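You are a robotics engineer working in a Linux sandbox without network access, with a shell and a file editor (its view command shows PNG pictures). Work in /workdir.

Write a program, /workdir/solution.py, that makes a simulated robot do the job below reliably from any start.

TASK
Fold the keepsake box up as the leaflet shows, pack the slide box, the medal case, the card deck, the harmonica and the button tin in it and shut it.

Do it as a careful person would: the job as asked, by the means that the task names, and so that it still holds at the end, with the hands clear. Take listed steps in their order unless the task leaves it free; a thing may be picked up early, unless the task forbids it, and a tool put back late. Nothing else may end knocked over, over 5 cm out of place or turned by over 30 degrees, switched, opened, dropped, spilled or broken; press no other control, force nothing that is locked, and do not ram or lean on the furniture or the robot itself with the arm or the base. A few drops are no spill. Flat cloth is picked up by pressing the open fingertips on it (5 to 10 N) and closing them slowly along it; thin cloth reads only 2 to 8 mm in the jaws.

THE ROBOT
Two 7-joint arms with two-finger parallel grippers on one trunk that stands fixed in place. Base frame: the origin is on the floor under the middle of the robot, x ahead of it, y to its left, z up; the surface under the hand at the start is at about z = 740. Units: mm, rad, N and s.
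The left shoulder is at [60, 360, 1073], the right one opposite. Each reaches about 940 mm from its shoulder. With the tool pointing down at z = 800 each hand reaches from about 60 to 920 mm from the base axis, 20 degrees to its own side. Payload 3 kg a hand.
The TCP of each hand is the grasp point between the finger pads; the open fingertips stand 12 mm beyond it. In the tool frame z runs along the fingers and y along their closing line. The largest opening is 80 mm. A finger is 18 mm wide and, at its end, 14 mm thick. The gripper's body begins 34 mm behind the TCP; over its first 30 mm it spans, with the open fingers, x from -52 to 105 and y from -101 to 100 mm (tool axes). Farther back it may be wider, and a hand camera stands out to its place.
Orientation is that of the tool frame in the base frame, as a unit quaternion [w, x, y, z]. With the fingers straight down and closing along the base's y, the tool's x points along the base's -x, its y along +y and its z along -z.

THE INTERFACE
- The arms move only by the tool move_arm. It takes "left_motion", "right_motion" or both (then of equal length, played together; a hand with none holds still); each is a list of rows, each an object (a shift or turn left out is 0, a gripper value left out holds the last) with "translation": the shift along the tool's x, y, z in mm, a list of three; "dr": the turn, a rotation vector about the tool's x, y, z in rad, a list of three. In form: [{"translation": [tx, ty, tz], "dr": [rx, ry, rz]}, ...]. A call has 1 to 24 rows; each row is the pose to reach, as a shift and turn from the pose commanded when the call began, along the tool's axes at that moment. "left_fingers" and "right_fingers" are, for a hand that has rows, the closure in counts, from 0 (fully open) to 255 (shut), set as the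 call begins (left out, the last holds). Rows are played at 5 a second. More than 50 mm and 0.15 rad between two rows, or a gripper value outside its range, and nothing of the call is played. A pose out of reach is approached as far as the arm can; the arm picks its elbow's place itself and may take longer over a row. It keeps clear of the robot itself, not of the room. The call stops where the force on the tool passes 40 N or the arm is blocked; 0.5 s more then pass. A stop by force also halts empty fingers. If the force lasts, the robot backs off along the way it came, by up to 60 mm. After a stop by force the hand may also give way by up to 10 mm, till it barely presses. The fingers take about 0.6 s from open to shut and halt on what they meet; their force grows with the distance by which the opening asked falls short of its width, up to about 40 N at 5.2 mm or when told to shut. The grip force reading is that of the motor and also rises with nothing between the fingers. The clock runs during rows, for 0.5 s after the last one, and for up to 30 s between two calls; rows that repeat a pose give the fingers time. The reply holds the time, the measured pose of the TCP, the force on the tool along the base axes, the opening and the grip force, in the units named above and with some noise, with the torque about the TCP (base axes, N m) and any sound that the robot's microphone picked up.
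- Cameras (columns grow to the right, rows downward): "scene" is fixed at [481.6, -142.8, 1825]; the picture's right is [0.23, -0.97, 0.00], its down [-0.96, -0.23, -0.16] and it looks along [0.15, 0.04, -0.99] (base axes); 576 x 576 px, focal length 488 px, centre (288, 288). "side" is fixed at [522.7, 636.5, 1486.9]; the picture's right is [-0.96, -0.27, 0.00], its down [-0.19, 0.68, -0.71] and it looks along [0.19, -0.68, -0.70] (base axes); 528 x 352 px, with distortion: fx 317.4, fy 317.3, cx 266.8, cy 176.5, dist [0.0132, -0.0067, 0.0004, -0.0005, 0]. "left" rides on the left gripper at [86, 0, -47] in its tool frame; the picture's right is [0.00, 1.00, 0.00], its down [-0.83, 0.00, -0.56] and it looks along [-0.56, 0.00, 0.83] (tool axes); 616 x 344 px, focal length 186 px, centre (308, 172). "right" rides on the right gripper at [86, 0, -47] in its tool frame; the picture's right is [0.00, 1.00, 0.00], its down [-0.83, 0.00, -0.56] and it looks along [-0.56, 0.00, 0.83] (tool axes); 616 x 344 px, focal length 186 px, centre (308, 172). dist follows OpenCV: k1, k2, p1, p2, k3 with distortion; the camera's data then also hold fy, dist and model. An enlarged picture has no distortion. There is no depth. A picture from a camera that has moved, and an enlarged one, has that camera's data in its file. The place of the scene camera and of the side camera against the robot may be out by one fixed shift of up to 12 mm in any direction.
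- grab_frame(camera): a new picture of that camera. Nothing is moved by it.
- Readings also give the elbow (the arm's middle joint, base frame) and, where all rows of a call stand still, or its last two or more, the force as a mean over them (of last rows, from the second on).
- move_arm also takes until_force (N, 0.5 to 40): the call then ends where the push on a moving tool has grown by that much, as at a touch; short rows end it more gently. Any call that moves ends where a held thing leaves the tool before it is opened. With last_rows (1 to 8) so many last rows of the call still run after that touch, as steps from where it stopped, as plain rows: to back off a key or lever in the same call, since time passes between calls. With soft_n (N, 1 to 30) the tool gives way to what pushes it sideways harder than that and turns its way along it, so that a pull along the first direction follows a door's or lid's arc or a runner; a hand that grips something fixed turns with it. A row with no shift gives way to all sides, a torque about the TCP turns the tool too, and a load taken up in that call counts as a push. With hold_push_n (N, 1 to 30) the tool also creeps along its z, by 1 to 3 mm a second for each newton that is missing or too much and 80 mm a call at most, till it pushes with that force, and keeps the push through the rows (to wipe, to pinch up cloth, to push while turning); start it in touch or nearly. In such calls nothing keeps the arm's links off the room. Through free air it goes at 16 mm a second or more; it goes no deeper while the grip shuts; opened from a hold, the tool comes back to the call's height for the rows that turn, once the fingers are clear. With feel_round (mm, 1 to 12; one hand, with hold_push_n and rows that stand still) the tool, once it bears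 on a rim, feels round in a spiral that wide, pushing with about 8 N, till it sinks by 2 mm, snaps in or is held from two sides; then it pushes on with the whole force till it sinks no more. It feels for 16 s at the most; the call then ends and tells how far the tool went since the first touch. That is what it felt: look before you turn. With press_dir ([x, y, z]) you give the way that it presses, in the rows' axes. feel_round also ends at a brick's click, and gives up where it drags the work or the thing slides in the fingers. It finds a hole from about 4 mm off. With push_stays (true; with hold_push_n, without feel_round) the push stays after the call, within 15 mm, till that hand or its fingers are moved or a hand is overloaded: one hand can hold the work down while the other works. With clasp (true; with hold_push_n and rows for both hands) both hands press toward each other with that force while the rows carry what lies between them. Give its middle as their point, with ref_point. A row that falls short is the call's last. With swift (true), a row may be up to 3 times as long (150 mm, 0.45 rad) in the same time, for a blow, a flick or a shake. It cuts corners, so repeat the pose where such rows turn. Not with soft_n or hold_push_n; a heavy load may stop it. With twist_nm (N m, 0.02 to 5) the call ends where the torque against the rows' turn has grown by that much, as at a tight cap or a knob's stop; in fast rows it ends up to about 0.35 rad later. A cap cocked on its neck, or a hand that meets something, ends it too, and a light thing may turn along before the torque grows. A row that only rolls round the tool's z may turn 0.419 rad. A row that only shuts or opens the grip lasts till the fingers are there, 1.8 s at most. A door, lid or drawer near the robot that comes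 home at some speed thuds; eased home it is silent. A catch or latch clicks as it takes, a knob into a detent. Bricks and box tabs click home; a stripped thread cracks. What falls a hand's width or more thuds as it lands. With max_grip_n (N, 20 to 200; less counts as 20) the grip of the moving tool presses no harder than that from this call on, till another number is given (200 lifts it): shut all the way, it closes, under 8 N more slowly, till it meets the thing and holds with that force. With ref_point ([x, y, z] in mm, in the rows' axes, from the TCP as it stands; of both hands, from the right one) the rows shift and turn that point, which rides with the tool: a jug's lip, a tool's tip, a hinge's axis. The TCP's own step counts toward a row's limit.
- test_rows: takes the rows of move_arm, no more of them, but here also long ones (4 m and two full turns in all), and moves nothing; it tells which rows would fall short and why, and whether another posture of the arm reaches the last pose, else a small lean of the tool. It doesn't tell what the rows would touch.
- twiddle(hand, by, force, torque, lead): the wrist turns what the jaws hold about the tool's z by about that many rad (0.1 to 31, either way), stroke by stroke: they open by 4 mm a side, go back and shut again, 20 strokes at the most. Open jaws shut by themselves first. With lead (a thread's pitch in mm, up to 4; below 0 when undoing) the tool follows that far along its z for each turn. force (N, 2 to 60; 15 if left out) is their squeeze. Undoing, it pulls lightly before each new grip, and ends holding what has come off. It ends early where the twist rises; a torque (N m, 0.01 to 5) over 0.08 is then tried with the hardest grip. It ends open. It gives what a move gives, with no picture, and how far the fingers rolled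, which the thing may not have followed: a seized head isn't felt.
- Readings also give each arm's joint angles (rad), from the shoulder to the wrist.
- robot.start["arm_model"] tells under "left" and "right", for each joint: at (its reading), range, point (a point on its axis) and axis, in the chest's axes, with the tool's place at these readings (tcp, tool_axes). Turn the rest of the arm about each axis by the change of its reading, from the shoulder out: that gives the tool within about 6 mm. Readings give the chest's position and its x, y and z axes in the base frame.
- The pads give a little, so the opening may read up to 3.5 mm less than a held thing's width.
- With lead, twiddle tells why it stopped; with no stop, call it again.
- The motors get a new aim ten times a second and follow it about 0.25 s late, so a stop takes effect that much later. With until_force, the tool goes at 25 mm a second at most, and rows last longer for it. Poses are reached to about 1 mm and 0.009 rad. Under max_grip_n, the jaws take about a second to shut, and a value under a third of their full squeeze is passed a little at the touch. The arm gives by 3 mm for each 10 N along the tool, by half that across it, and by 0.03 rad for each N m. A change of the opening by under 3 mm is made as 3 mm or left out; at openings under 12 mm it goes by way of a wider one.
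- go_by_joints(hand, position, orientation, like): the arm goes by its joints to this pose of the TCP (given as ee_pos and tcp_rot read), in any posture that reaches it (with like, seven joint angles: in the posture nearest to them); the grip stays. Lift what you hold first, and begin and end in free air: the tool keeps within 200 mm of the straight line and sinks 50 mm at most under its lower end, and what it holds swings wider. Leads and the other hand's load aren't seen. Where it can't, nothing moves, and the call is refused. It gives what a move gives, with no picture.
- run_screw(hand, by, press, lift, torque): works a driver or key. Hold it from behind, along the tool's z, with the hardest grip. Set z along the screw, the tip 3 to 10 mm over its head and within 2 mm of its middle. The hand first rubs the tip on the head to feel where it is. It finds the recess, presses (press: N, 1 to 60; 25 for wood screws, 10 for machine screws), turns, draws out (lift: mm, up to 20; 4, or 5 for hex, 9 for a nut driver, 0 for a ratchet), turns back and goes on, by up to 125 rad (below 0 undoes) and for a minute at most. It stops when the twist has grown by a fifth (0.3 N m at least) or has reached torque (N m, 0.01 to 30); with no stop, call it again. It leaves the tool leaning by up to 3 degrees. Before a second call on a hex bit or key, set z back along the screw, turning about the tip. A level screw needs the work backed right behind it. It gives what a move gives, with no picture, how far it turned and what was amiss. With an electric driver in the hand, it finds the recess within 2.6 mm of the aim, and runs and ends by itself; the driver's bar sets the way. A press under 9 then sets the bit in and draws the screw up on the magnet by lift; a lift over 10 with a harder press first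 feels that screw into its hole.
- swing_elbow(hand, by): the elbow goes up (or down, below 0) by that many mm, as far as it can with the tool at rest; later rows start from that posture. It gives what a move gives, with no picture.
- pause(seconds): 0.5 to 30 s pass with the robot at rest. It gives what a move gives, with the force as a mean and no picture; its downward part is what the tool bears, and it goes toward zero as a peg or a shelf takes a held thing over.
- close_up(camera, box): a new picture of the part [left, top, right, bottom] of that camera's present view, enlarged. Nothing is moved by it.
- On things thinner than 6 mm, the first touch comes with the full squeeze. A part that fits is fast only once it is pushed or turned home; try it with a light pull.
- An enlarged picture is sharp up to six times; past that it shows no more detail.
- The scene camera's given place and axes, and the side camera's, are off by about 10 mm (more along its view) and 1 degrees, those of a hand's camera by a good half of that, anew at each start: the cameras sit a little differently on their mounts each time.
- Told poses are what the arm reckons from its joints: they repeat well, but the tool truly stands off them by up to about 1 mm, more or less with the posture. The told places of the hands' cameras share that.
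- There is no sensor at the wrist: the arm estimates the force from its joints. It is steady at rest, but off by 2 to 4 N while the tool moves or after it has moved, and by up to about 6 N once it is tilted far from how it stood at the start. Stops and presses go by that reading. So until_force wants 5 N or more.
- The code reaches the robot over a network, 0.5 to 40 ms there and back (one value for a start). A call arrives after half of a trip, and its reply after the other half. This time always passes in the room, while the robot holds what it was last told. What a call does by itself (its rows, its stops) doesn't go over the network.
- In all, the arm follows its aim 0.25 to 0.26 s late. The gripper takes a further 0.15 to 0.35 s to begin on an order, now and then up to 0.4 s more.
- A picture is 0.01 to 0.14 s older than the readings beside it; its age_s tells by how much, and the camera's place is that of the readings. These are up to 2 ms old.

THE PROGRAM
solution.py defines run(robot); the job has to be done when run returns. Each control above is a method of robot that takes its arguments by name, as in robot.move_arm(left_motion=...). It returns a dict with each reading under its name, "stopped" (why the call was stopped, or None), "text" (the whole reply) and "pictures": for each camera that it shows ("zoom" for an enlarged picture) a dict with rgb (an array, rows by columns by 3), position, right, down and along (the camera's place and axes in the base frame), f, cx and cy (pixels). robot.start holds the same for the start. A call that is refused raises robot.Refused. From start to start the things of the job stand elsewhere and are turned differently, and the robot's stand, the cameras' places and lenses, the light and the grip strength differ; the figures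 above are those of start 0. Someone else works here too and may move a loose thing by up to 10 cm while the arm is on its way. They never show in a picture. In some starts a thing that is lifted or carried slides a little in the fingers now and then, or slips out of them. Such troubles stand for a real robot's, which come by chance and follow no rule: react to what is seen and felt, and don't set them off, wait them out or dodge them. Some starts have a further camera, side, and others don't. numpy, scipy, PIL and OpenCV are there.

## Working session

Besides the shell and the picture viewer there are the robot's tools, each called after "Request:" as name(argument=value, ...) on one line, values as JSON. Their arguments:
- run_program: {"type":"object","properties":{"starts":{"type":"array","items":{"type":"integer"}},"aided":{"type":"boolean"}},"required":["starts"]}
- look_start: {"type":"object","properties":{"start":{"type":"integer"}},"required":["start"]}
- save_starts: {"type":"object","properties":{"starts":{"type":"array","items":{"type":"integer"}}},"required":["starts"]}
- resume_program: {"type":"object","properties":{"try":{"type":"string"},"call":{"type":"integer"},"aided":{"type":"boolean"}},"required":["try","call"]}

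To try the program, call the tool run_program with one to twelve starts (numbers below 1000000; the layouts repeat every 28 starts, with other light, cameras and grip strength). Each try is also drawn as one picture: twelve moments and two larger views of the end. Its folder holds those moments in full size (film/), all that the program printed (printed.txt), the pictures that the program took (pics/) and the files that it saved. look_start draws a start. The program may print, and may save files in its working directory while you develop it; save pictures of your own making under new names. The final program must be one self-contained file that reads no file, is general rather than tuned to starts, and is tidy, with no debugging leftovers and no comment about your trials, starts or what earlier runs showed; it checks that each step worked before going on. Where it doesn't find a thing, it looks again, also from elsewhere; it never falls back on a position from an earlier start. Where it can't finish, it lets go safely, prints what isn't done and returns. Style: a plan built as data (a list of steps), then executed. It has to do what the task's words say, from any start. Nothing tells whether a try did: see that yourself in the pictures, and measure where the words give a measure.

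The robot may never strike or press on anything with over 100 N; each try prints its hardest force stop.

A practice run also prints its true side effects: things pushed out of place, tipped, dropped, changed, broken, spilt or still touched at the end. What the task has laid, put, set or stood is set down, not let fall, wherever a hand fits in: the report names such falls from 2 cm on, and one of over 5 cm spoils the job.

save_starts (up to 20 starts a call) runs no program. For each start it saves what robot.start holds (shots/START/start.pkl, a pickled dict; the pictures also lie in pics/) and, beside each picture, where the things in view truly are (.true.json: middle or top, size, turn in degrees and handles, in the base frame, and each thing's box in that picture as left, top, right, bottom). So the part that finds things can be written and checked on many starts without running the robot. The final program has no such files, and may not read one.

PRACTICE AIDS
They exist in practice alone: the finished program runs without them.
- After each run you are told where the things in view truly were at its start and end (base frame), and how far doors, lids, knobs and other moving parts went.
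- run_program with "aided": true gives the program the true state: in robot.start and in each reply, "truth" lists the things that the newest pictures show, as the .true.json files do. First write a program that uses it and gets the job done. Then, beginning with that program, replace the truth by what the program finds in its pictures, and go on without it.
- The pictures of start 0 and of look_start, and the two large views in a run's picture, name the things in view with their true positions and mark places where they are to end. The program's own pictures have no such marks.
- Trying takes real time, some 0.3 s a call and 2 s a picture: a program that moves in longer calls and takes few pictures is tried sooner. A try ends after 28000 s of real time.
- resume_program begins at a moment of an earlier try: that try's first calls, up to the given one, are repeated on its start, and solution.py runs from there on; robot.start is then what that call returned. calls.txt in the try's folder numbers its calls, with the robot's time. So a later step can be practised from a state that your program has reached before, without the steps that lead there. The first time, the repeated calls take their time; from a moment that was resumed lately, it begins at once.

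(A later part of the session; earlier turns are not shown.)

Request:
run_program(starts=[0,5,12], aided=true)

```text
start 0: the program ran to its end; ended at 169 s after 160 calls; force stops 1, the hardest at 40 N; side effects: none; picture: runs/080_start0/film.png
truly, at the start (base frame, mm): keepsake box middle [678.0, -171.0, 741.0], turned 12.0 degrees; slide box middle [614.0, 346.0, 750.0], turned 165.0 degrees; keepsake box inside top [678.0, -169.0, 743.0], turned 12.0 degrees; medal case middle [750.0, 326.0, 750.0], turned -110.0 degrees; card deck middle [568.0, -459.0, 749.0], turned -84.0 degrees; harmonica middle [729.0, -497.0, 749.0], turned 48.0 degrees; button tin middle [844.0, -459.0, 750.0], turned 35.0 degrees; keepsake box left lid wing middle [510.0, 63.0, 741.0], turned to 0.0 degrees (shut 90.0, open 0.0); keepsake box lid middle [626.0, 83.0, 741.0], turned to 0.0 degrees (shut 90.0, open 0.0); keepsake box left back ear middle [527.0, -68.0, 741.0], turned to 0.0 degrees (shut 90.0, open 0.0); keepsake box back wall middle [652.0, -41.0, 741.0], turned to -0.0 degrees (shut 90.0, open 0.0); keepsake box lid flap middle [601.0, 203.0, 741.0], turned to 0.0 degrees (shut 90.0, open 0.0); keepsake box right lid wing middle [740.0, 110.0, 741.0], turned to 0.0 degrees (shut 90.0, open 0.0); keepsake box left front ear middle [581.0, -326.0, 741.0], turned to -0.0 degrees (shut 90.0, open 0.0); keepsake box left side middle [554.0, -197.0, 741.0], turned to 0.0 degrees (shut 90.0, open 0.0); keepsake box right back ear middle [776.0, -16.0, 741.0], turned to 0.0 degrees (shut 90.0, open 0.0)
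truly, at the end (base frame, mm): keepsake box middle [630.0, -23.0, 742.0], turned 4.0 degrees; slide box middle [619.0, 470.0, 750.0], turned 180.0 degrees; keepsake box inside top [630.0, -21.0, 743.0], turned 4.0 degrees; medal case middle [785.0, 439.0, 750.0], turned -180.0 degrees; card deck middle [568.0, -459.0, 749.0], turned -84.0 degrees; harmonica middle [729.0, -497.0, 749.0], turned 48.0 degrees; button tin middle [844.0, -459.0, 750.0], turned 35.0 degrees; keepsake box lid middle [611.0, 236.0, 741.0], turned to 0.0 degrees (shut 90.0, open 0.0); keepsake box back wall middle [620.0, 109.0, 742.0], turned to -0.0 degrees (shut 90.0, open 0.0); keepsake box right lid wing middle [728.0, 248.0, 742.0], turned to 0.0 degrees (shut 90.0, open 0.0); keepsake box left lid wing middle [494.0, 231.0, 742.0], turned to 0.0 degrees (shut 90.0, open 0.0); keepsake box right back ear middle [747.0, 118.0, 742.0], turned to 0.0 degrees (shut 90.0, open 0.0); keepsake box left back ear middle [494.0, 99.0, 742.0], turned to 0.0 degrees (shut 90.0, open 0.0); keepsake box lid flap middle [602.0, 358.0, 742.0], turned to 0.0 degrees (shut 90.0, open 0.0); keepsake box right side middle [757.0, -13.0, 742.0], turned to 0.0 degrees (shut 90.0, open 0.0); keepsake box left side middle [503.0, -32.0, 742.0], turned to 0.0 degrees (shut 90.0, open 0.0)
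truly, parts that move: keepsake box left lid wing turns from 90 (shut) to 0 (open) degrees: 0 at the start, 0 to 0 on the way, 0 at the end; keepsake box lid turns from 90 (shut) to 0 (open) degrees: 0 at the start, 0 to 0 on the way, 0 at the end; keepsake box left back ear turns from 90 (shut) to 0 (open) degrees: 0 at the start, 0 to 0 on the way, 0 at the end; keepsake box back wall turns from 90 (shut) to 0 (open) degrees: -0 at the start, -0 to -0 on the way, -0 at the end; keepsake box lid flap turns from 90 (shut) to 0 (open) degrees: 0 at the start, 0 to 0 on the way, 0 at the end; keepsake box right lid wing turns from 90 (shut) to 0 (open) degrees: 0 at the start, 0 to 0 on the way, 0 at the end; keepsake box left front ear turns from 90 (shut) to 0 (open) degrees: -0 at the start, -0 to -0 on the way, -0 at the end; keepsake box left side turns from 90 (shut) to 0 (open) degrees: 0 at the start, 0 to 0 on the way, 0 at the end
GAVE UP slide the blank into reach the blank cannot be brought into reach call 159 t 168

start 5: the program ran to its end; ended at 97 s after 76 calls; force stops 0; side effects: none; picture: runs/080_start5/film.png
truly, at the start (base frame, mm): keepsake box middle [604.0, -97.0, 741.0], turned -6.0 degrees; slide box middle [520.0, 317.0, 750.0], turned -32.0 degrees; keepsake box inside top [604.0, -95.0, 743.0], turned -6.0 degrees; medal case middle [684.0, 371.0, 750.0], turned -71.0 degrees; card deck middle [502.0, -373.0, 749.0], turned -84.0 degrees; harmonica middle [858.0, -383.0, 749.0], turned 59.0 degrees; button tin middle [606.0, -476.0, 750.0], turned -9.0 degrees; keepsake box left front ear middle [464.0, -216.0, 741.0], turned to -0.0 degrees (shut 90.0, open 0.0); keepsake box wall top middle [588.0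, -257.0, 741.0], turned to -0.0 degrees (shut 90.0, open 0.0); keepsake box inner wall middle [585.0, -285.0, 741.0], turned to 0.0 degrees (shut 90.0, open 0.0); keepsake box front wall middle [591.0, -228.0, 741.0], turned to -0.0 degrees (shut 90.0, open 0.0); keepsake box left side middle [477.0, -84.0, 741.0], turned to 0.0 degrees (shut 90.0, open 0.0); keepsake box left back ear middle [490.0, 47.0, 741.0], turned to 0.0 degrees (shut 90.0, open 0.0); keepsake box left lid wing middle [512.0, 176.0, 741.0], turned to 0.0 degrees (shut 90.0, open 0.0); keepsake box back wall middle [616.0, 35.0, 741.0], turned to -0.0 degrees (shut 90.0, open 0.0); keepsake box lid middle [629.0, 161.0, 741.0], turned to 0.0 degrees (shut 90.0, open 0.0)
truly, at the end (base frame, mm): keepsake box middle [604.0, -97.0, 741.0], turned -6.0 degrees; slide box middle [520.0, 317.0, 750.0], turned -32.0 degrees; keepsake box inside top [604.0, -95.0, 743.0], turned -6.0 degrees; medal case middle [684.0, 371.0, 750.0], turned -71.0 degrees; card deck middle [502.0, -373.0, 749.0], turned -84.0 degrees; harmonica middle [858.0, -383.0, 749.0], turned 59.0 degrees; button tin middle [606.0, -476.0, 750.0], turned -9.0 degrees; keepsake box left front ear middle [464.0, -216.0, 741.0], turned to -0.0 degrees (shut 90.0, open 0.0); keepsake box left lid wing middle [512.0, 176.0, 741.0], turned to 0.0 degrees (shut 90.0, open 0.0); keepsake box wall top middle [588.0, -257.0, 741.0], turned to -0.0 degrees (shut 90.0, open 0.0); keepsake box inner wall middle [585.0, -285.0, 741.0], turned to 0.0 degrees (shut 90.0, open 0.0); keepsake box front wall middle [591.0, -228.0, 741.0], turned to -0.0 degrees (shut 90.0, open 0.0); keepsake box lid flap middle [640.0, 283.0, 741.0], turned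 to 0.0 degrees (shut 90.0, open 0.0); keepsake box lid middle [629.0, 161.0, 741.0], turned to 0.0 degrees (shut 90.0, open 0.0); keepsake box left side middle [477.0, -84.0, 741.0], turned to 0.0 degrees (shut 90.0, open 0.0); keepsake box left back ear middle [490.0, 47.0, 741.0], turned to 0.0 degrees (shut 90.0, open 0.0)
truly, parts that move: keepsake box left front ear turns from 90 (shut) to 0 (open) degrees: -0 at the start, -0 to -0 on the way, -0 at the end; keepsake box wall top turns from 90 (shut) to 0 (open) degrees: -0 at the start, -0 to -0 on the way, -0 at the end; keepsake box inner wall turns from 90 (shut) to 0 (open) degrees: 0 at the start, 0 to 0 on the way, 0 at the end; keepsake box front wall turns from 90 (shut) to 0 (open) degrees: -0 at the start, -0 to -0 on the way, -0 at the end; keepsake box left side turns from 90 (shut) to 0 (open) degrees: 0 at the start, 0 to 0 on the way, 0 at the end; keepsake box left back ear turns from 90 (shut) to 0 (open) degrees: 0 at the start, 0 to 0 on the way, 0 at the end; keepsake box left lid wing turns from 90 (shut) to 0 (open) degrees: 0 at the start, 0 to 0 on the way, 0 at the end; keepsake box back wall turns from 90 (shut) to 0 (open) degrees: -0 at the start, -0 to -0 on the way, -0 at the end
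GAVE UP tune the right camera the pictures of the right camera do not agree call 76 t 97

start 12: the program ran to its end; ended at 147 s after 119 calls; force stops 0; side effects: none; picture: runs/080_start12/film.png
truly, at the start (base frame, mm): keepsake box middle [708.0, 6.0, 741.0], turned -173.0 degrees; slide box middle [570.0, 421.0, 750.0], turned 119.0 degrees; keepsake box inside top [708.0, 4.0, 743.0], turned -173.0 degrees; medal case middle [722.0, 385.0, 750.0], turned 34.0 degrees; card deck middle [524.0, -358.0, 749.0], turned 102.0 degrees; harmonica middle [511.0, -193.0, 749.0], turned 77.0 degrees; button tin middle [907.0, -398.0, 750.0], turned 85.0 degrees; keepsake box right lid wing middle [623.0, -269.0, 741.0], turned to 0.0 degrees (shut 90.0, open 0.0); keepsake box right front ear middle [566.0, 122.0, 741.0], turned to -0.0 degrees (shut 90.0, open 0.0); keepsake box lid middle [739.0, -252.0, 741.0], turned to 0.0 degrees (shut 90.0, open 0.0); keepsake box right back ear middle [598.0, -140.0, 741.0], turned to 0.0 degrees (shut 90.0, open 0.0); keepsake box inner wall middle [685.0, 194.0, 741.0], turned to 0.0 degrees (shut 90.0, open 0.0); keepsake box wall top middle [688.0, 166.0, 741.0], turned to -0.0 degrees (shut 90.0, open 0.0); keepsake box front wall middle [692.0, 137.0, 741.0], turned to -0.0 degrees (shut 90.0, open 0.0); keepsake box lid flap middle [754.0, -373.0, 741.0], turned to 0.0 degrees (shut 90.0, open 0.0); keepsake box right side middle [582.0, -10.0, 741.0], turned to 0.0 degrees (shut 90.0, open 0.0)
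truly, at the end (base frame, mm): keepsake box middle [708.0, 6.0, 741.0], turned -173.0 degrees; slide box middle [570.0, 421.0, 750.0], turned 119.0 degrees; keepsake box inside top [708.0, 4.0, 743.0], turned -173.0 degrees; medal case middle [722.0, 385.0, 750.0], turned 34.0 degrees; card deck middle [524.0, -358.0, 749.0], turned 102.0 degrees; harmonica middle [494.0, -141.0, 749.0], turned 76.0 degrees; button tin middle [907.0, -398.0, 750.0], turned 85.0 degrees; keepsake box right back ear middle [598.0, -140.0, 741.0], turned to 0.0 degrees (shut 90.0, open 0.0); keepsake box right side middle [582.0, -10.0, 741.0], turned to 0.0 degrees (shut 90.0, open 0.0); keepsake box right lid wing middle [623.0, -269.0, 741.0], turned to 0.0 degrees (shut 90.0, open 0.0); keepsake box back wall middle [724.0, -126.0, 741.0], turned to -0.0 degrees (shut 90.0, open 0.0); keepsake box right front ear middle [566.0, 122.0, 741.0], turned to -0.0 degrees (shut 90.0, open 0.0); keepsake box lid middle [739.0, -252.0, 741.0], turned to 0.0 degrees (shut 90.0, open 0.0); keepsake box front wall middle [692.0, 137.0, 741.0], turned to -0.0 degrees (shut 90.0, open 0.0); keepsake box lid flap middle [754.0, -373.0, 741.0], turned to 0.0 degrees (shut 90.0, open 0.0); keepsake box wall top middle [688.0, 166.0, 741.0], turned to -0.0 degrees (shut 90.0, open 0.0)
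truly, parts that move: keepsake box right lid wing turns from 90 (shut) to 0 (open) degrees: 0 at the start, 0 to 0 on the way, 0 at the end; keepsake box right front ear turns from 90 (shut) to 0 (open) degrees: -0 at the start, -0 to -0 on the way, -0 at the end; keepsake box lid turns from 90 (shut) to 0 (open) degrees: 0 at the start, 0 to 0 on the way, 0 at the end; keepsake box right back ear turns from 90 (shut) to 0 (open) degrees: 0 at the start, 0 to 0 on the way, 0 at the end; keepsake box inner wall turns from 90 (shut) to 0 (open) degrees: 0 at the start, 0 to 0 on the way, 0 at the end; keepsake box wall top turns from 90 (shut) to 0 (open) degrees: -0 at the start, -0 to -0 on the way, -0 at the end; keepsake box front wall turns from 90 (shut) to 0 (open) degrees: -0 at the start, -0 to -0 on the way, -0 at the end; keepsake box lid flap turns from 90 (shut) to 0 (open) degrees: 0 at the start, 0 to 0 on the way, 0 at the end
GAVE UP make room the harmonica cannot be reached call 119 t 147
```

```bash
cd /workdir; for s in 0 5 12; do echo == $s; cut -c1-260 runs/080_start$s/log.txt; done; ls runs/080_start5 runs/080_start5/pics | head -50
```

```text
== 0
#0 0s STEP 0 find the blank (real 0)
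#3 4s   extra {'left_mean force': [1.14, -0.86, 0.75], 'right_mean force': [-1.03, -0.99, 0.82]}
#4 4s   extra {'taken': ''}
#5 5s   extra {'left_mean force': [1.13, -0.87, 0.75], 'right_mean force': [-0.95, -1.07, 0.76]}
#6 5s   extra {'taken': ''}
#6 5s   found [0.48] at 681 -172 13.7 err 2.8 -0.9 1.7 |  gain {'left': 2.7307692307692304, 'right': 3.0096153846153846}
#6 5s STEP 1 tune the left camera (real 5)
#9 12s   extra {'left_mean force': [-0.7, -1.64, 1.3], 'right_mean force': [0.4, -0.48, 1.18]}
#10 12s   extra {'taken': ''}
#12 17s   extra {'left_mean force': [-0.12, 0.71, 0.94], 'right_mean force': [0.39, -0.4, 0.8]}
#13 17s   extra {'taken': ''}
#15 21s   extra {'left_mean force': [-0.04, -0.3, -0.46], 'right_mean force': [0.3, -0.33, 0.96]}
#16 21s   extra {'taken': ''}
#18 24s   extra {'left_mean force': [0.01, -1.12, -0.14], 'right_mean force': [-0.78, -0.32, 0.27]}
#19 24s   extra {'taken': ''}
#19 24s   tuned left [0.93, 0.93, 0.93] at 679 -171 11.9 err 0.8 0.5 -0.1 |  mount [2.71, 2.47, -6.33, -0.33, 0.12, -0.57] cast [0.04, -0.02]
#19 24s STEP 2 tune the right camera (real 17)
#22 32s   extra {'left_mean force': [1.26, -0.1, -0.32], 'right_mean force': [-1.63, 0.66, 0.36]}
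#23 32s   extra {'taken': ''}
#25 36s   extra {'left_mean force': [0.56, -0.28, -0.45], 'right_mean force': [-0.94, -0.09, 1.28]}
#26 36s   extra {'taken': ''}
#28 40s   extra {'left_mean force': [1.54, -1.49, 0.1], 'right_mean force': [-0.63, -0.53, 1.13]}
#29 40s   extra {'taken': ''}
#31 44s   extra {'left_mean force': [1.75, -1.16, -0.02], 'right_mean force': [-1.28, -0.39, -0.44]}
#32 44s   extra {'taken': ''}
#32 44s   tuned right [0.81, 0.81, 0.81] at 679 -176 12.4 err 0.6 -5.4 0.4 |  mount [-0.21, 5.04, 0.16, -0.01, -0.02, 0.34] cast [-0.05, -0.01]
#32 44s STEP 3 find the keepsakes (real 29)
#35 50s   extra {'left_mean force': [0.06, -0.91, -1.04], 'right_mean force': [0.01, 0.1, 1.02]}
#36 50s   extra {'taken': ''}
#37 52s   extra {'left_mean force': [0.11, -0.89, -1.05], 'right_mean force': [0.0, 0.19, 1.14]}
#38 52s   extra {'taken': ''}
#38 52s   sight medal case ok [753.5 325.7  75. ] err [ 3.5 -0.3  5. ] [0.77, 0.61]
#38 52s   sight harmonica ok [ 732.  -497.9   48. ] err [ 3.  -0.9  0. ] [0.0, 0.76]
#38 52s   sight slide box ok [614.4 345.8 -13.5] err [ 0.4 -0.2  1.5] [0.97, 0.0]
#38 52s   sight card deck ok [ 569.6 -462.9   96. ] err [ 1.6 -3.9  0. ] [0.0, 1.01]
#38 52s   sight button tin ok [ 851.2 -459.6    0. ] err [  7.2  -0.6 -35. ] [0.78, 0.86]
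#38 52s   edge 500.0 work [612. -20.   0.]
#38 52s STEP 4 make room (real 34)
#41 58s   extra {'left_mean force': [0.97, -0.98, 0.64], 'right_mean force': [0.28, -0.43, 0.3]}
#42 58s   extra {'taken': ''}
#42 58s   sight medal case ok [751.6 325.9  69.8] err [ 1.6 -0.1 -0.2] [0.84]
#42 58s  > spare_place left medal case
#42 58s  < spare_place [785.0, 440.0, 0.0] T 678 -171 12 
#42 58s  > take left medal case
#45 64s   extra {'left_mean force': [1.63, -1.0, 1.4], 'right_mean force': [-0.35, 0.07, -0.01]}
#45 64s  < take True T 678 -171 12 
#45 64s  > put_down left medal case [785.0, 440.0, 0.0]
#47 68s  > lower left medal case
#49 71s   extra {'left_mean force': [0.59, 0.19, 2.08], 'right_mean force': [-0.03, -1.28, 0.94]}
#50 72s  < lower True T 678 -171 12 
#51 74s   extra {'left_mean force': [0.18, -1.27, 0.56], 'right_mean force': [-1.01, -0.82, 1.58]}
#52 74s   extra {'taken': ''}
#52 74s   sight medal case ok [786.8 438.3   0. ] err [ 1.8 -0.7  0. ] [0.89]
#52 74s  < put_down T 678 -171 12 
#54 76s   extra {'left_mean force': [0.51, -0.33, -0.63], 'right_mean force': [-0.99, -0.99, 0.96]}
#55 76s   extra {'taken': ''}
#55 76s   sight slide box ok [614.6 345.1 -13.5] err [ 0.6 -0.9  1.5] [0.98]
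#55 76s  > spare_place left slide box
#55 76s  < spare_place [620.0, 470.0, 0.0] T 678 -171 12 
#55 76s  > take left slide box
#58 80s   STOP move_arm stopped in row 1 (left hand): the force on the tool passed its limit at 40 N (the readings are from after the stop); the commanded pose is n | T 678 -171 12 
#58 80s   extra {'left_mean force': [0.45, -0.09, 1.19], 'right_mean force': [-0.77, -0.47, 0.73], 'stops so far': '1, the hardest at 40 N', 'stopped in row 1 (left hand)': 'the force on the tool passed its limit at 40 N (the readings are from after the stop);
#58 80s  > let_go
#59 82s   extra {'left_mean force': [-0.6, 0.08, -0.92], 'right_mean force': [-0.75, -0.56, 0.87], 'stops so far': '1, the hardest at 40 N'}
#60 83s   extra {'stops so far': '1, the hardest at 40 N'}
#60 83s  < let_go T 678 -171 12 
#61 84s   extra {'stops so far': '1, the hardest at 40 N'}
#62 85s   extra {'left_mean force': [1.16, 0.28, 0.56], 'right_mean force': [-0.17, -0.29, 0.56], 'stops so far': '1, the hardest at 40 N'}
#63 85s   extra {'taken': ''}
#63 85s   sight slide box ok [614.2 344.2 -14.2] err [ 0.2 -0.8 -0.2] [0.97]
#63 85s  > spare_place left slide box
#63 85s  < spare_place [620.0, 470.0, 0.0] T 678 -171 12 
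#63 85s  > take left slide box
#64 86s   extra {'stops so far': '1, the hardest at 40 N'}
#65 88s   extra {'stops so far': '1, the hardest at 40 N'}
#66 91s   extra {'left_mean force': [0.16, -0.45, 0.26], 'right_mean force': [-0.19, -1.04, 1.01], 'stops so far': '1, the hardest at 40 N'}
#66 91s  < take True T 678 -171 12 
#66 91s  > put_down left slide box [620.0, 470.0, 0.0]
#67 92s   extra {'stops so far': '1, the hardest at 40 N'}
#68 93s   extra {'stops so far': '1, the hardest at 40 N'}
#68 93s  > lower left slide box
#69 94s   extra {'stops so far': '1, the hardest at 40 N'}
#70 96s   extra {'left_mean force': [-0.01, 0.1, 1.05], 'right_mean force': [-1.73, -0.86, 0.47], 'stops so far': '1, the hardest at 40 N'}
#71 98s   extra {'stops so far': '1, the hardest at 40 N'}
#71 98s  < lower True T 678 -171 12 
#72 98s   extra {'left_mean force': [-0.04, 0.36, -0.39], 'right_mean force': [-1.18, -0.69, 0.26], 'stops so far': '1, the hardest at 40 N'}
#73 98s   extra {'taken': ''}
#73 98s   sight slide box ok [620.  469.1   0. ] err [ 1.  -0.9  0. ] [0.98]
#73 98s  < put_down T 678 -171 12 
#73 98s STEP 5 slide the blank into reach (real 67)
#74 101s   extra {'stops so far': '1, the hardest at 40 N'}
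#75 102s   extra {'left_mean force': [-0.82, -0.77, 0.94], 'right_mean force': [-1.36, 0.24, 0.21], 'stops so far': '1, the hardest at 40 N'}
#76 102s   extra {'taken': ''}
#76 102s   measure ok [0.88] 0.0s at 678 -171 11.7 err 0.1 -0.2 -0.3 | 
#77 104s   extra {'stops so far': '1, the hardest at 40 N'}
#78 104s   extra {'stops so far': '1, the hardest at 40 N'}
#79 105s   extra {'stops so far': '1, the hardest at 40 N'}
#80 106s   extra {'stops so far': '1, the hardest at 40 N'}
#81 106s   extra {'stops so far': '1, the hardest at 40 N'}
#82 107s   extra {'stops so far': '1, the hardest at 40 N'}
#83 111s   extra {'stops so far': '1, the hardest at 40 N'}
#84 112s   extra {'stops so far': '1, the hardest at 40 N'}
#85 113s   extra {'stops so far': '1, the hardest at 40 N'}
#86 114s   extra {'stops so far': '1, the hardest at 40 N'}
#87 114s   extra {'left_mean force': [0.85, 0.56, 0.08], 'right_mean force': [-0.57, -0.76, -0.5], 'stops so far': '1, the hardest at 40 N'}
#88 114s   extra {'taken': ''}
#88 114s   measure ok [0.89] 0.0s at 652 -68 7.3 err -0.0 0.3 0.3 | 
#89 115s   extra {'stops so far': '1, the hardest at 40 N'}
#90 116s   extra {'left_mean force': [-0.27, -1.21, 0.26], 'right_mean force': [-1.29, -0.22, 0.52], 'stops so far': '1, the hardest at 40 N'}
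#91 116s   extra {'taken': ''}
#91 116s   measure ok [0.86] 0.0s at 652 -68 7.3 err 0.0 0.3 0.3 | 
#92 117s   extra {'stops so far': '1, the hardest at 40 N'}
#93 118s   extra {'left_mean force': [-0.61, 0.26, 1.05], 'right_mean force': [-0.99, -0.09, 0.54], 'stops so far': '1, the hardest at 40 N'}
#94 118s   extra {'taken': ''}
#94 118s   measure ok [0.93] 0.0s at 652 -68 7.2 err -0.3 0.3 0.2 | 
#95 120s   extra {'stops so far': '1, the hardest at 40 N'}
#96 120s   extra {'stops so far': '1, the hardest at 40 N'}
#97 121s   extra {'stops so far': '1, the hardest at 40 N'}
#98 122s   extra {'stops so far': '1, the hardest at 40 N'}
#99 123s   extra {'stops so far': '1, the hardest at 40 N'}
#100 124s   extra {'stops so far': '1, the hardest at 40 N'}
#101 125s   extra {'stops so far': '1, the hardest at 40 N'}
#102 126s   extra {'stops so far': '1, the hardest at 40 N'}
#103 127s   extra {'stops so far': '1, the hardest at 40 N'}
#104 128s   extra {'left_mean force': [0.91, -0.18, -0.17], 'right_mean force': [-1.22, -0.67, 1.46], 'stops so far': '1, the hardest at 40 N'}
#105 128s   extra {'taken': ''}
#105 128s   measure ok [0.84, 0.84, 0.83] 0.1s at 640 -30 5.7 err 0.1 -0.2 -0.3 | 
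#106 129s   extra {'stops so far': '1, the hardest at 40 N'}
#107 130s   extra {'left_mean force': [-0.79, 0.54, 1.12], 'right_mean force': [-0.7, -0.26, 0.47], 'stops so far': '1, the hardest at 40 N'}
#108 130s   extra {'taken': ''}
#108 130s   measure ok [0.81, 0.81, 0.81] 0.1s at 640 -30 5.6 err -0.3 -0.4 -0.4 | 
#109 131s   extra {'stops so far': '1, the hardest at 40 N'}
#110 132s   extra {'left_mean force': [0.03, -0.79, 0.15], 'right_mean force': [-1.24, -1.07, 0.36], 'stops so far': '1, the hardest at 40 N'}
#111 132s   extra {'taken': ''}
#111 132s   measure ok [0.89] 0.0s at 640 -30 5.4 err -0.4 -0.4 -0.6 | 
#112 133s   extra {'stops so far': '1, the hardest at 40 N'}
#113 134s   extra {'stops so far': '1, the hardest at 40 N'}
#114 135s   extra {'stops so far': '1, the hardest at 40 N'}
#115 135s   extra {'stops so far': '1, the hardest at 40 N'}
#116 136s   extra {'stops so far': '1, the hardest at 40 N'}
#117 137s   extra {'stops so far': '1, the hardest at 40 N'}
#118 138s   extra {'stops so far': '1, the hardest at 40 N'}
#119 139s   extra {'stops so far': '1, the hardest at 40 N'}
#120 140s   extra {'stops so far': '1, the hardest at 40 N'}
#121 141s   extra {'left_mean force': [-0.06, -0.31, 0.7], 'right_mean force': [-1.58, 0.01, 0.78], 'stops so far': '1, the hardest at 40 N'}
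#122 141s   extra {'taken': ''}
#122 141s   measure ok [0.84, 0.85] 0.1s at 634 -25 4.9 err 0.3 0.6 -0.1 | 
#123 141s   extra {'stops so far': '1, the hardest at 40 N'}
#124 142s   extra {'left_mean force': [0.14, 0.41, -0.09], 'right_mean force': [-1.13, -0.12, 0.56], 'stops so far': '1, the hardest at 40 N'}
#125 142s   extra {'taken': ''}
#125 142s   measure ok [0.79, 0.77, 0.79] 0.1s at 634 -26 4.8 err -0.1 0.5 -0.2 | 
#126 143s   extra {'stops so far': '1, the hardest at 40 N'}
#127 144s   extra {'left_mean force': [1.64, -0.13, 1.36], 'right_mean force': [-1.14, -0.11, 0.57], 'stops so far': '1, the hardest at 40 N'}
#128 144s   extra {'taken': ''}
#128 144s   measure ok [0.94] 0.0s at 634 -26 4.8 err -0.1 0.1 -0.2 | 
#129 146s   extra {'stops so far': '1, the hardest at 40 N'}
#130 146s   extra {'stops so far': '1, the hardest at 40 N'}
#131 147s   extra {'stops so far': '1, the hardest at 40 N'}
#132 148s   extra {'stops so far': '1, the hardest at 40 N'}
#133 149s   extra {'stops so far': '1, the hardest at 40 N'}
#134 150s   extra {'stops so far': '1, the hardest at 40 N'}
#135 150s   extra {'stops so far': '1, the hardest at 40 N'}
#136 151s   extra {'stops so far': '1, the hardest at 40 N'}
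#137 152s   extra {'stops so far': '1, the hardest at 40 N'}
#138 153s   extra {'left_mean force': [0.62, -1.0, 0.74], 'right_mean force': [-1.01, -1.13, 1.29], 'stops so far': '1, the hardest at 40 N'}
#139 153s   extra {'taken': ''}
#139 153s   measure ok [0.84, 0.85, 0.85] 0.1s at 631 -23 4.4 err 0.2 -0.3 0.4 | 
#140 154s   extra {'stops so far': '1, the hardest at 40 N'}
#141 155s   extra {'left_mean force': [1.24, 0.04, 0.59], 'right_mean force': [-1.01, -1.12, 1.29], 'stops so far': '1, the hardest at 40 N'}
#142 155s   extra {'taken': ''}
#142 155s   measure ok [0.81, 0.81, 0.81] 0.1s at 631 -23 4.3 err 0.4 -0.1 0.3 | 
#143 156s   extra {'stops so far': '1, the hardest at 40 N'}
#144 157s   extra {'left_mean force': [-0.75, -0.88, 0.44], 'right_mean force': [-1.27, -0.08, 0.33], 'stops so far': '1, the hardest at 40 N'}
#145 157s   extra {'taken': ''}
#145 157s   measure ok [0.89] 0.0s at 631 -23 4.2 err 0.1 -0.5 0.2 | 
#146 158s   extra {'stops so far': '1, the hardest at 40 N'}
#147 159s   extra {'stops so far': '1, the hardest at 40 N'}
#148 160s   extra {'stops so far': '1, the hardest at 40 N'}
#149 161s   extra {'stops so far': '1, the hardest at 40 N'}
#150 161s   extra {'stops so far': '1, the hardest at 40 N'}
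#151 162s   extra {'stops so far': '1, the hardest at 40 N'}
#152 163s   extra {'stops so far': '1, the hardest at 40 N'}
#153 164s   extra {'stops so far': '1, the hardest at 40 N'}
#154 165s   extra {'stops so far': '1, the hardest at 40 N'}
#155 166s   extra {'left_mean force': [-0.93, -0.09, 0.63], 'right_mean force': [-0.61, -0.18, 0.67], 'stops so far': '1, the hardest at 40 N'}
#156 166s   extra {'taken': ''}
#156 166s   measure ok [0.85, 0.85, 0.85] 0.1s at 630 -22 4.2 err 0.2 0.6 0.2 | 
#157 167s   extra {'stops so far': '1, the hardest at 40 N'}
#158 168s   extra {'left_mean force': [-0.35, 0.09, 1.33], 'right_mean force': [-0.57, -0.16, 0.67], 'stops so far': '1, the hardest at 40 N'}
#159 168s   extra {'taken': ''}
#159 168s   measure ok [0.87] 0.0s at 630 -23 4.2 err -0.1 0.4 0.2 | 
#159 168s GAVE UP the blank cannot be brought into reach
#159 168s  > let_go
#160 169s   extra {'left_mean force': [-0.34, 0.08, 1.31], 'right_mean force': [-0.58, -0.17, 0.69], 'stops so far': '1, the hardest at 40 N'}
#160 169s  < let_go T 630 -23 4 
== 5
#0 0s STEP 0 find the blank (real 0)
#3 4s   extra {'left_mean force': [-0.03, -0.21, 0.01], 'right_mean force': [-0.01, -0.97, -0.32]}
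#4 4s   extra {'taken': ''}
#5 5s   extra {'left_mean force': [-0.02, -0.2, -0.03], 'right_mean force': [0.0, -0.98, -0.34]}
#6 5s   extra {'taken': ''}
#6 5s   found [0.32] at 599 -98 -5.6 err -4.9 -1.2 0.4 |  gain {'left': 1.923076923076923, 'right': 1.942307692307692}
#6 5s STEP 1 tune the left camera (real 5)
#9 11s   extra {'left_mean force': [-1.15, 0.57, 0.13], 'right_mean force': [-1.27, -0.74, 0.57]}
#10 11s   extra {'taken': ''}
#12 15s   extra {'left_mean force': [-0.76, 0.66, 0.25], 'right_mean force': [-0.41, -0.45, 0.38]}
#13 15s   extra {'taken': ''}
#15 18s   extra {'left_mean force': [-1.22, 0.04, -0.2], 'right_mean force': [-0.37, -0.12, -0.63]}
#16 18s   extra {'taken': ''}
#18 22s   extra {'left_mean force': [-1.78, 0.04, 0.13], 'right_mean force': [0.0, -1.52, 0.41]}
#19 22s   extra {'taken': ''}
#19 22s   tuned left [0.94, 0.94, 0.94] at 603 -95 -5.7 err -1.0 2.2 0.3 |  mount [0.25, -8.48, -5.42, 0.01, -0.28, 0.28] cast [0.03, 0.01]
#19 22s STEP 2 tune the right camera (real 16)
#22 29s   extra {'left_mean force': [-1.17, 0.6, -0.43], 'right_mean force': [-0.36, -0.22, -0.01]}
#23 29s   extra {'taken': ''}
#25 33s   extra {'left_mean force': [-1.19, 0.45, -0.54], 'right_mean force': [0.44, -1.07, 0.72]}
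#26 33s   extra {'taken': ''}
#28 37s   extra {'left_mean force': [-1.17, 0.34, -0.58], 'right_mean force': [0.66, -1.47, -0.58]}
#29 37s   extra {'taken': ''}
#31 40s   extra {'left_mean force': [-1.05, 0.39, -0.51], 'right_mean force': [-1.0, -0.2, 0.33]}
#32 40s   extra {'taken': ''}
#35 46s   extra {'left_mean force': [-1.6, 0.56, -0.42], 'right_mean force': [2.31, -1.81, -2.11]}
#36 46s   extra {'taken': ''}
#37 48s   extra {'left_mean force': [-1.61, 0.56, -0.4], 'right_mean force': [2.31, -1.78, -2.06]}
#38 48s   extra {'taken': ''}
#38 48s   found [0.5] at 600 -95 -6.1 err -3.5 2.1 -0.1 |  gain {'left': 1.923076923076923, 'right': 1.923076923076923}
#41 53s   extra {'left_mean force': [-0.29, 0.74, 0.53], 'right_mean force': [-1.28, -0.88, -0.2]}
#42 53s   extra {'taken': ''}
#44 57s   extra {'left_mean force': [-0.77, 0.64, 0.21], 'right_mean force': [0.26, -2.22, 0.36]}
#45 57s   extra {'taken': ''}
#47 60s   extra {'left_mean force': [-1.01, 0.71, 0.5], 'right_mean force': [1.75, -1.79, -0.2]}
#48 60s   extra {'taken': ''}
#50 64s   extra {'left_mean force': [-1.09, 0.22, 0.24], 'right_mean force': [-0.88, -1.1, -2.73]}
#51 64s   extra {'taken': ''}
#54 70s   extra {'left_mean force': [-0.63, 0.71, 0.15], 'right_mean force': [0.22, -0.85, -0.74]}
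#55 70s   extra {'taken': ''}
#56 71s   extra {'left_mean force': [-0.66, 0.72, 0.17], 'right_mean force': [-0.27, -1.12, -0.85]}
#57 71s   extra {'taken': ''}
#57 71s   found [0.5] at 600 -95 -6.1 err -3.6 1.6 -0.1 |  gain {'left': 1.923076923076923, 'right': 1.9903846153846152}
#60 78s   extra {'left_mean force': [0.12, -0.6, 0.54], 'right_mean force': [0.12, -1.73, -1.27]}
#61 78s   extra {'taken': ''}
#63 82s   extra {'left_mean force': [-0.79, -0.44, 0.27], 'right_mean force': [1.64, -0.88, 0.07]}
#64 82s   extra {'taken': ''}
#66 86s   extra {'left_mean force': [-0.68, -0.5, 0.33], 'right_mean force': [0.98, -0.14, 0.16]}
#67 86s   extra {'taken': ''}
#69 90s   extra {'left_mean force': [-0.86, 0.16, 0.34], 'right_mean force': [-0.29, 1.06, -1.35]}
#70 90s   extra {'taken': ''}
#73 96s   extra {'left_mean force': [-0.34, 0.55, -0.28], 'right_mean force': [-0.13, 1.45, -0.61]}
#74 96s   extra {'taken': ''}
#75 97s   extra {'left_mean force': [-0.29, 0.56, -0.28], 'right_mean force': [0.02, 1.41, -0.48]}
#76 97s   extra {'taken': ''}
#76 97s   found [0.5] at 600 -95 -6.2 err -3.9 1.7 -0.2 |  gain {'left': 1.923076923076923, 'right': 2.0}
#76 97s GAVE UP the pictures of the right camera do not agree
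#76 97s  > let_go
#76 97s  < let_go T 604 -97 -6 
== 12
#0 0s STEP 0 find the blank (real 0)
#3 4s   extra {'left_mean force': [1.05, 0.82, 1.06], 'right_mean force': [0.87, 0.26, 0.12]}
#4 4s   extra {'taken': ''}
#5 5s   extra {'left_mean force': [1.05, 0.83, 1.05], 'right_mean force': [0.87, 0.29, 0.11]}
#6 5s   extra {'taken': ''}
#6 5s   found [0.89] at 703 -2 -6.7 err -5.3 4.0 0.3 |  gain {'left': 2.25, 'right': 2.125}
#6 5s STEP 1 tune the left camera (real 5)
#9 11s   extra {'left_mean force': [1.15, -0.89, 0.17], 'right_mean force': [-1.08, 0.73, 0.54]}
#10 11s   extra {'taken': ''}
#12 15s   extra {'left_mean force': [0.1, 0.0, -0.59], 'right_mean force': [1.21, 1.77, 0.84]}
#13 15s   extra {'taken': ''}
#15 18s   extra {'left_mean force': [0.67, -0.16, -0.92], 'right_mean force': [0.91, 1.1, -0.47]}
#16 18s   extra {'taken': ''}
#18 22s   extra {'left_mean force': [0.66, 0.1, -0.27], 'right_mean force': [-0.23, 1.66, -0.53]}
#19 22s   extra {'taken': ''}
#19 22s   tuned left [0.93, 0.93, 0.93] at 707 -3 -7.1 err -0.8 2.5 -0.1 |  mount [1.79, 2.34, 1.24, 0.07, -0.15, -0.01] cast [0.06, -0.0]
#19 22s STEP 2 tune the right camera (real 15)
#22 30s   extra {'left_mean force': [0.37, 0.06, 0.16], 'right_mean force': [0.62, 1.43, -1.4]}
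#23 30s   extra {'taken': ''}
#25 35s   extra {'left_mean force': [0.77, 0.17, 0.02], 'right_mean force': [1.06, 0.74, -1.53]}
#26 35s   extra {'taken': ''}
#28 38s   extra {'left_mean force': [0.42, -0.42, 0.41], 'right_mean force': [1.31, 0.57, -1.53]}
#29 38s   extra {'taken': ''}
#31 42s   extra {'left_mean force': [0.13, -0.25, -1.43], 'right_mean force': [0.88, 0.55, -1.0]}
#32 42s   extra {'taken': ''}
#35 48s   extra {'left_mean force': [0.23, -1.07, -1.28], 'right_mean force': [0.63, 1.75, 1.12]}
#36 48s   extra {'taken': ''}
#37 49s   extra {'left_mean force': [0.24, -1.1, -1.25], 'right_mean force': [0.6, 1.73, 1.12]}
#38 49s   extra {'taken': ''}
#38 49s   found [0.79] at 703 -3 -6.6 err -5.0 2.7 0.4 |  gain {'left': 2.230769230769231, 'right': 2.1153846153846154}
#41 56s   extra {'left_mean force': [0.97, 0.12, 0.04], 'right_mean force': [-0.46, 1.3, 0.82]}
#42 56s   extra {'taken': ''}
#44 60s   extra {'left_mean force': [1.23, 0.07, -0.12], 'right_mean force': [-0.68, 1.11, 0.75]}
#45 60s   extra {'taken': ''}
#47 63s   extra {'left_mean force': [2.01, 0.54, 0.45], 'right_mean force': [-0.49, 0.94, 0.83]}
#48 63s   extra {'taken': ''}
#50 67s   extra {'left_mean force': [0.22, 0.16, -0.48], 'right_mean force': [-0.52, 1.0, 0.86]}
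#51 67s   extra {'taken': ''}
#51 67s   tuned right [0.79, 0.8, 0.81, 0.81] at 706 -3 -5.6 err -1.6 3.2 1.4 |  mount [1.76, 2.53, -1.42, 0.24, 0.39, -0.92] cast [0.01, 0.01]
#51 67s STEP 3 find the keepsakes (real 43)
#54 73s   extra {'left_mean force': [0.72, -0.42, -0.53], 'right_mean force': [0.26, 1.08, 1.94]}
#55 73s   extra {'taken': ''}
#56 74s   extra {'left_mean force': [0.73, -0.5, -0.57], 'right_mean force': [0.25, 1.08, 1.97]}
#57 74s   extra {'taken': ''}
#57 74s   sight medal case ok [ 726.4 -380.5  -30. ] err [4.4 4.5 4. ] [0.65, 0.83]
#57 74s   sight harmonica ok [512.4 193.4 -77.2] err [ 1.4  0.4 -0.2] [0.85, 0.47]
#57 74s   sight slide box ok [ 573.5 -417.9   62.2] err [3.5 3.1 1.2] [0.0, 0.97]
#57 74s   sight card deck ok [525.3 358.4  78. ] err [1.3 0.4 0. ] [0.96, 0.0]
#57 74s   sight button tin ok [895.2 408.6   0. ] err [-11.8  10.6  85. ] [0.0, 0.85]
#57 74s   edge 445.0 work [600. -20.   0.]
#57 74s STEP 4 make room (real 47)
#60 80s   extra {'left_mean force': [0.1, 1.0, 0.28], 'right_mean force': [0.47, -0.05, 0.42]}
#61 80s   extra {'taken': ''}
#61 80s   sight harmonica ok [509.6 193.1 -78. ] err [-1.4  0.1 -1. ] [0.93]
#61 80s  > spare_place left harmonica
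#61 80s  < spare_place [590.0, 470.0, 0.0] T 708 -6 -7 
#61 80s  > take left harmonica
#63 82s   STOP move_arm stopped in row 5 (right hand): the force on the tool changed by as much as was asked; the commanded pose now lies on the row's line, as far  | T 708 -6 -7 
#63 82s   extra {'stopped in row 5 (right hand)': "the force on the tool changed by as much as was asked; the commanded pose now lies on the row's line, as far along as the tool got"}
#64 83s  < take False T 708 -6 -7 
#67 86s   extra {'left_mean force': [-0.15, -0.29, 0.21], 'right_mean force': [0.81, 2.43, -0.6]}
#68 86s   extra {'taken': ''}
#68 86s   sight harmonica FAILED [509.6 193.1 -78. ] err [15.6 52.1 -2. ] [-0.28]
#68 86s  > seek harmonica
#70 90s   extra {'left_mean force': [1.1, 0.02, -0.21], 'right_mean force': [-0.25, 0.12, -1.17]}
#71 90s   extra {'taken': ''}
#71 90s   sight harmonica FAILED [509.6 193.1 -78. ] err [15.6 52.1 -2. ] [0.33]
#73 92s   extra {'left_mean force': [0.19, -0.13, -0.56], 'right_mean force': [0.25, 0.2, 0.0]}
#74 92s   extra {'taken': ''}
#74 92s   sight harmonica ok [494.3 141.7 104.2] err [0.3 0.7 0.2] [0.85]
#74 92s  < seek T 708 -6 -7 
#76 96s   extra {'left_mean force': [-0.25, -0.91, 0.44], 'right_mean force': [-0.72, 0.01, 0.47]}
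#77 96s   extra {'taken': ''}
#77 96s   sight harmonica FAILED [494.3 141.7 104.2] err [0.3 0.7 0.2] [-0.28]
#77 96s  > seek harmonica
#79 100s   extra {'left_mean force': [-0.03, 0.58, -0.46], 'right_mean force': [-0.31, 1.05, -0.43]}
#80 100s   extra {'taken': ''}
#80 100s   sight harmonica FAILED [494.3 141.7 104.2] err [0.3 0.7 0.2] [0.26]
#82 102s   extra {'left_mean force': [0.04, -0.55, -0.15], 'right_mean force': [0.81, 1.95, -0.03]}
#83 102s   extra {'taken': ''}
#83 102s   sight harmonica ok [494.1 142.1 103.5] err [ 0.1  1.1 -0.5] [0.83]
#83 102s  < seek T 708 -6 -7 
#85 106s   extra {'left_mean force': [1.05, -0.09, -0.14], 'right_mean force': [0.58, -0.13, 0.96]}
#86 106s   extra {'taken': ''}
#86 106s   sight harmonica FAILED [494.1 142.1 103.5] err [ 0.1  1.1 -0.5] [-0.25]
#86 106s  > seek harmonica
#88 110s   extra {'left_mean force': [1.46, -0.29, -0.62], 'right_mean force': [-0.66, 1.42, 0.59]}
#89 110s   extra {'taken': ''}
#89 110s   sight harmonica ok [494.6 141.  103.5] err [ 0.6  0.  -0.5] [0.58]
#89 110s  < seek T 708 -6 -7 
#91 114s   extra {'left_mean force': [0.1, 0.37, -0.3], 'right_mean force': [-0.33, 0.62, -0.19]}
#92 114s   extra {'taken': ''}
#92 114s   sight harmonica FAILED [494.6 141.  103.5] err [ 0.6  0.  -0.5] [-0.25]
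#92 114s  > seek harmonica
#94 118s   extra {'left_mean force': [0.27, 0.13, -0.26], 'right_mean force': [1.09, 0.35, -0.14]}
#95 118s   extra {'taken': ''}
#95 118s   sight harmonica ok [495.  141.2 -75. ] err [1.  0.2 1. ] [0.73]
#95 118s  < seek T 708 -6 -7 
#97 121s   extra {'left_mean force': [-0.53, 0.31, -0.99], 'right_mean force': [0.48, 0.41, 0.6]}
#98 121s   extra {'taken': ''}
#98 121s   sight harmonica FAILED [495.  141.2 -75. ] err [1.  0.2 1. ] [-0.24]
#98 121s  > seek harmonica
#100 125s   extra {'left_mean force': [0.38, 0.19, -1.0], 'right_mean force': [1.42, 1.08, 0.34]}
#101 125s   extra {'taken': ''}
#101 125s   sight harmonica ok [495.4 141.9 105. ] err [1.4 0.9 1. ] [0.65]
#101 125s  < seek T 708 -6 -7 
#103 128s   extra {'left_mean force': [0.74, 0.43, -0.03], 'right_mean force': [0.88, 1.04, 1.1]}
#104 128s   extra {'taken': ''}
#104 128s   sight harmonica FAILED [495.4 141.9 105. ] err [1.4 0.9 1. ] [-0.24]
#104 128s  > seek harmonica
#106 132s   extra {'left_mean force': [0.82, 1.0, -0.33], 'right_mean force': [0.04, 2.26, -1.11]}
#107 132s   extra {'taken': ''}
#107 132s   sight harmonica ok [494.3 141.1 -76.5] err [ 0.3  0.1 -0.5] [0.74]
#107 132s  < seek T 708 -6 -7 
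#109 136s   extra {'left_mean force': [1.45, 0.66, 1.2], 'right_mean force': [-0.11, 0.92, 1.33]}
#110 136s   extra {'taken': ''}
#110 136s   sight harmonica FAILED [494.3 141.1 -76.5] err [ 0.3  0.1 -0.5] [-0.25]
#110 136s  > seek harmonica
#112 140s   extra {'left_mean force': [0.62, 0.4, 1.01], 'right_mean force': [0.66, 0.91, 0.6]}
#113 140s   extra {'taken': ''}
#113 140s   sight harmonica ok [494.7 142.2 105. ] err [0.7 1.2 1. ] [0.76]
#113 140s  < seek T 708 -6 -7 
#115 143s   extra {'left_mean force': [1.01, 0.19, -0.2], 'right_mean force': [-0.17, 1.7, 0.19]}
#116 143s   extra {'taken': ''}
#116 143s   sight harmonica FAILED [494.7 142.2 105. ] err [0.7 1.2 1. ] [-0.29]
#116 143s  > seek harmonica
#118 147s   extra {'left_mean force': [1.1, -0.85, 0.75], 'right_mean force': [0.8, 0.6, 0.07]}
#119 147s   extra {'taken': ''}
#119 147s   sight harmonica ok [495.7 141.9 -75.8] err [1.7 0.9 0.2] [0.74]
#119 147s  < seek T 708 -6 -7 
#119 147s GAVE UP the harmonica cannot be reached
#119 147s  > let_go
#119 147s  < let_go T 708 -6 -7 
runs/080_start5:
calls.txt
film
film.png
log.txt
pics
printed.txt
rec.pkl
solution.py

runs/080_start5/pics:
000_left.json
000_left.png
000_right.json
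000_right.png
000_scene.json
000_scene.png
000_side.json
000_side.png
004_left.json
004_left.png
007_right.json
007_right.png
012_left.json
012_left.png
015_left.json
015_left.png
019_left.json
019_left.png
022_left.json
022_left.png
027_right.json
027_right.png
031_right.json
031_right.png
034_right.json
034_right.png
038_right.json
038_right.png
043_left.json
043_left.png
045_right.json
045_right.png
050_right.json
050_right.png
054_right.json
054_right.png
057_right.json
057_right.png
061_right.json
```

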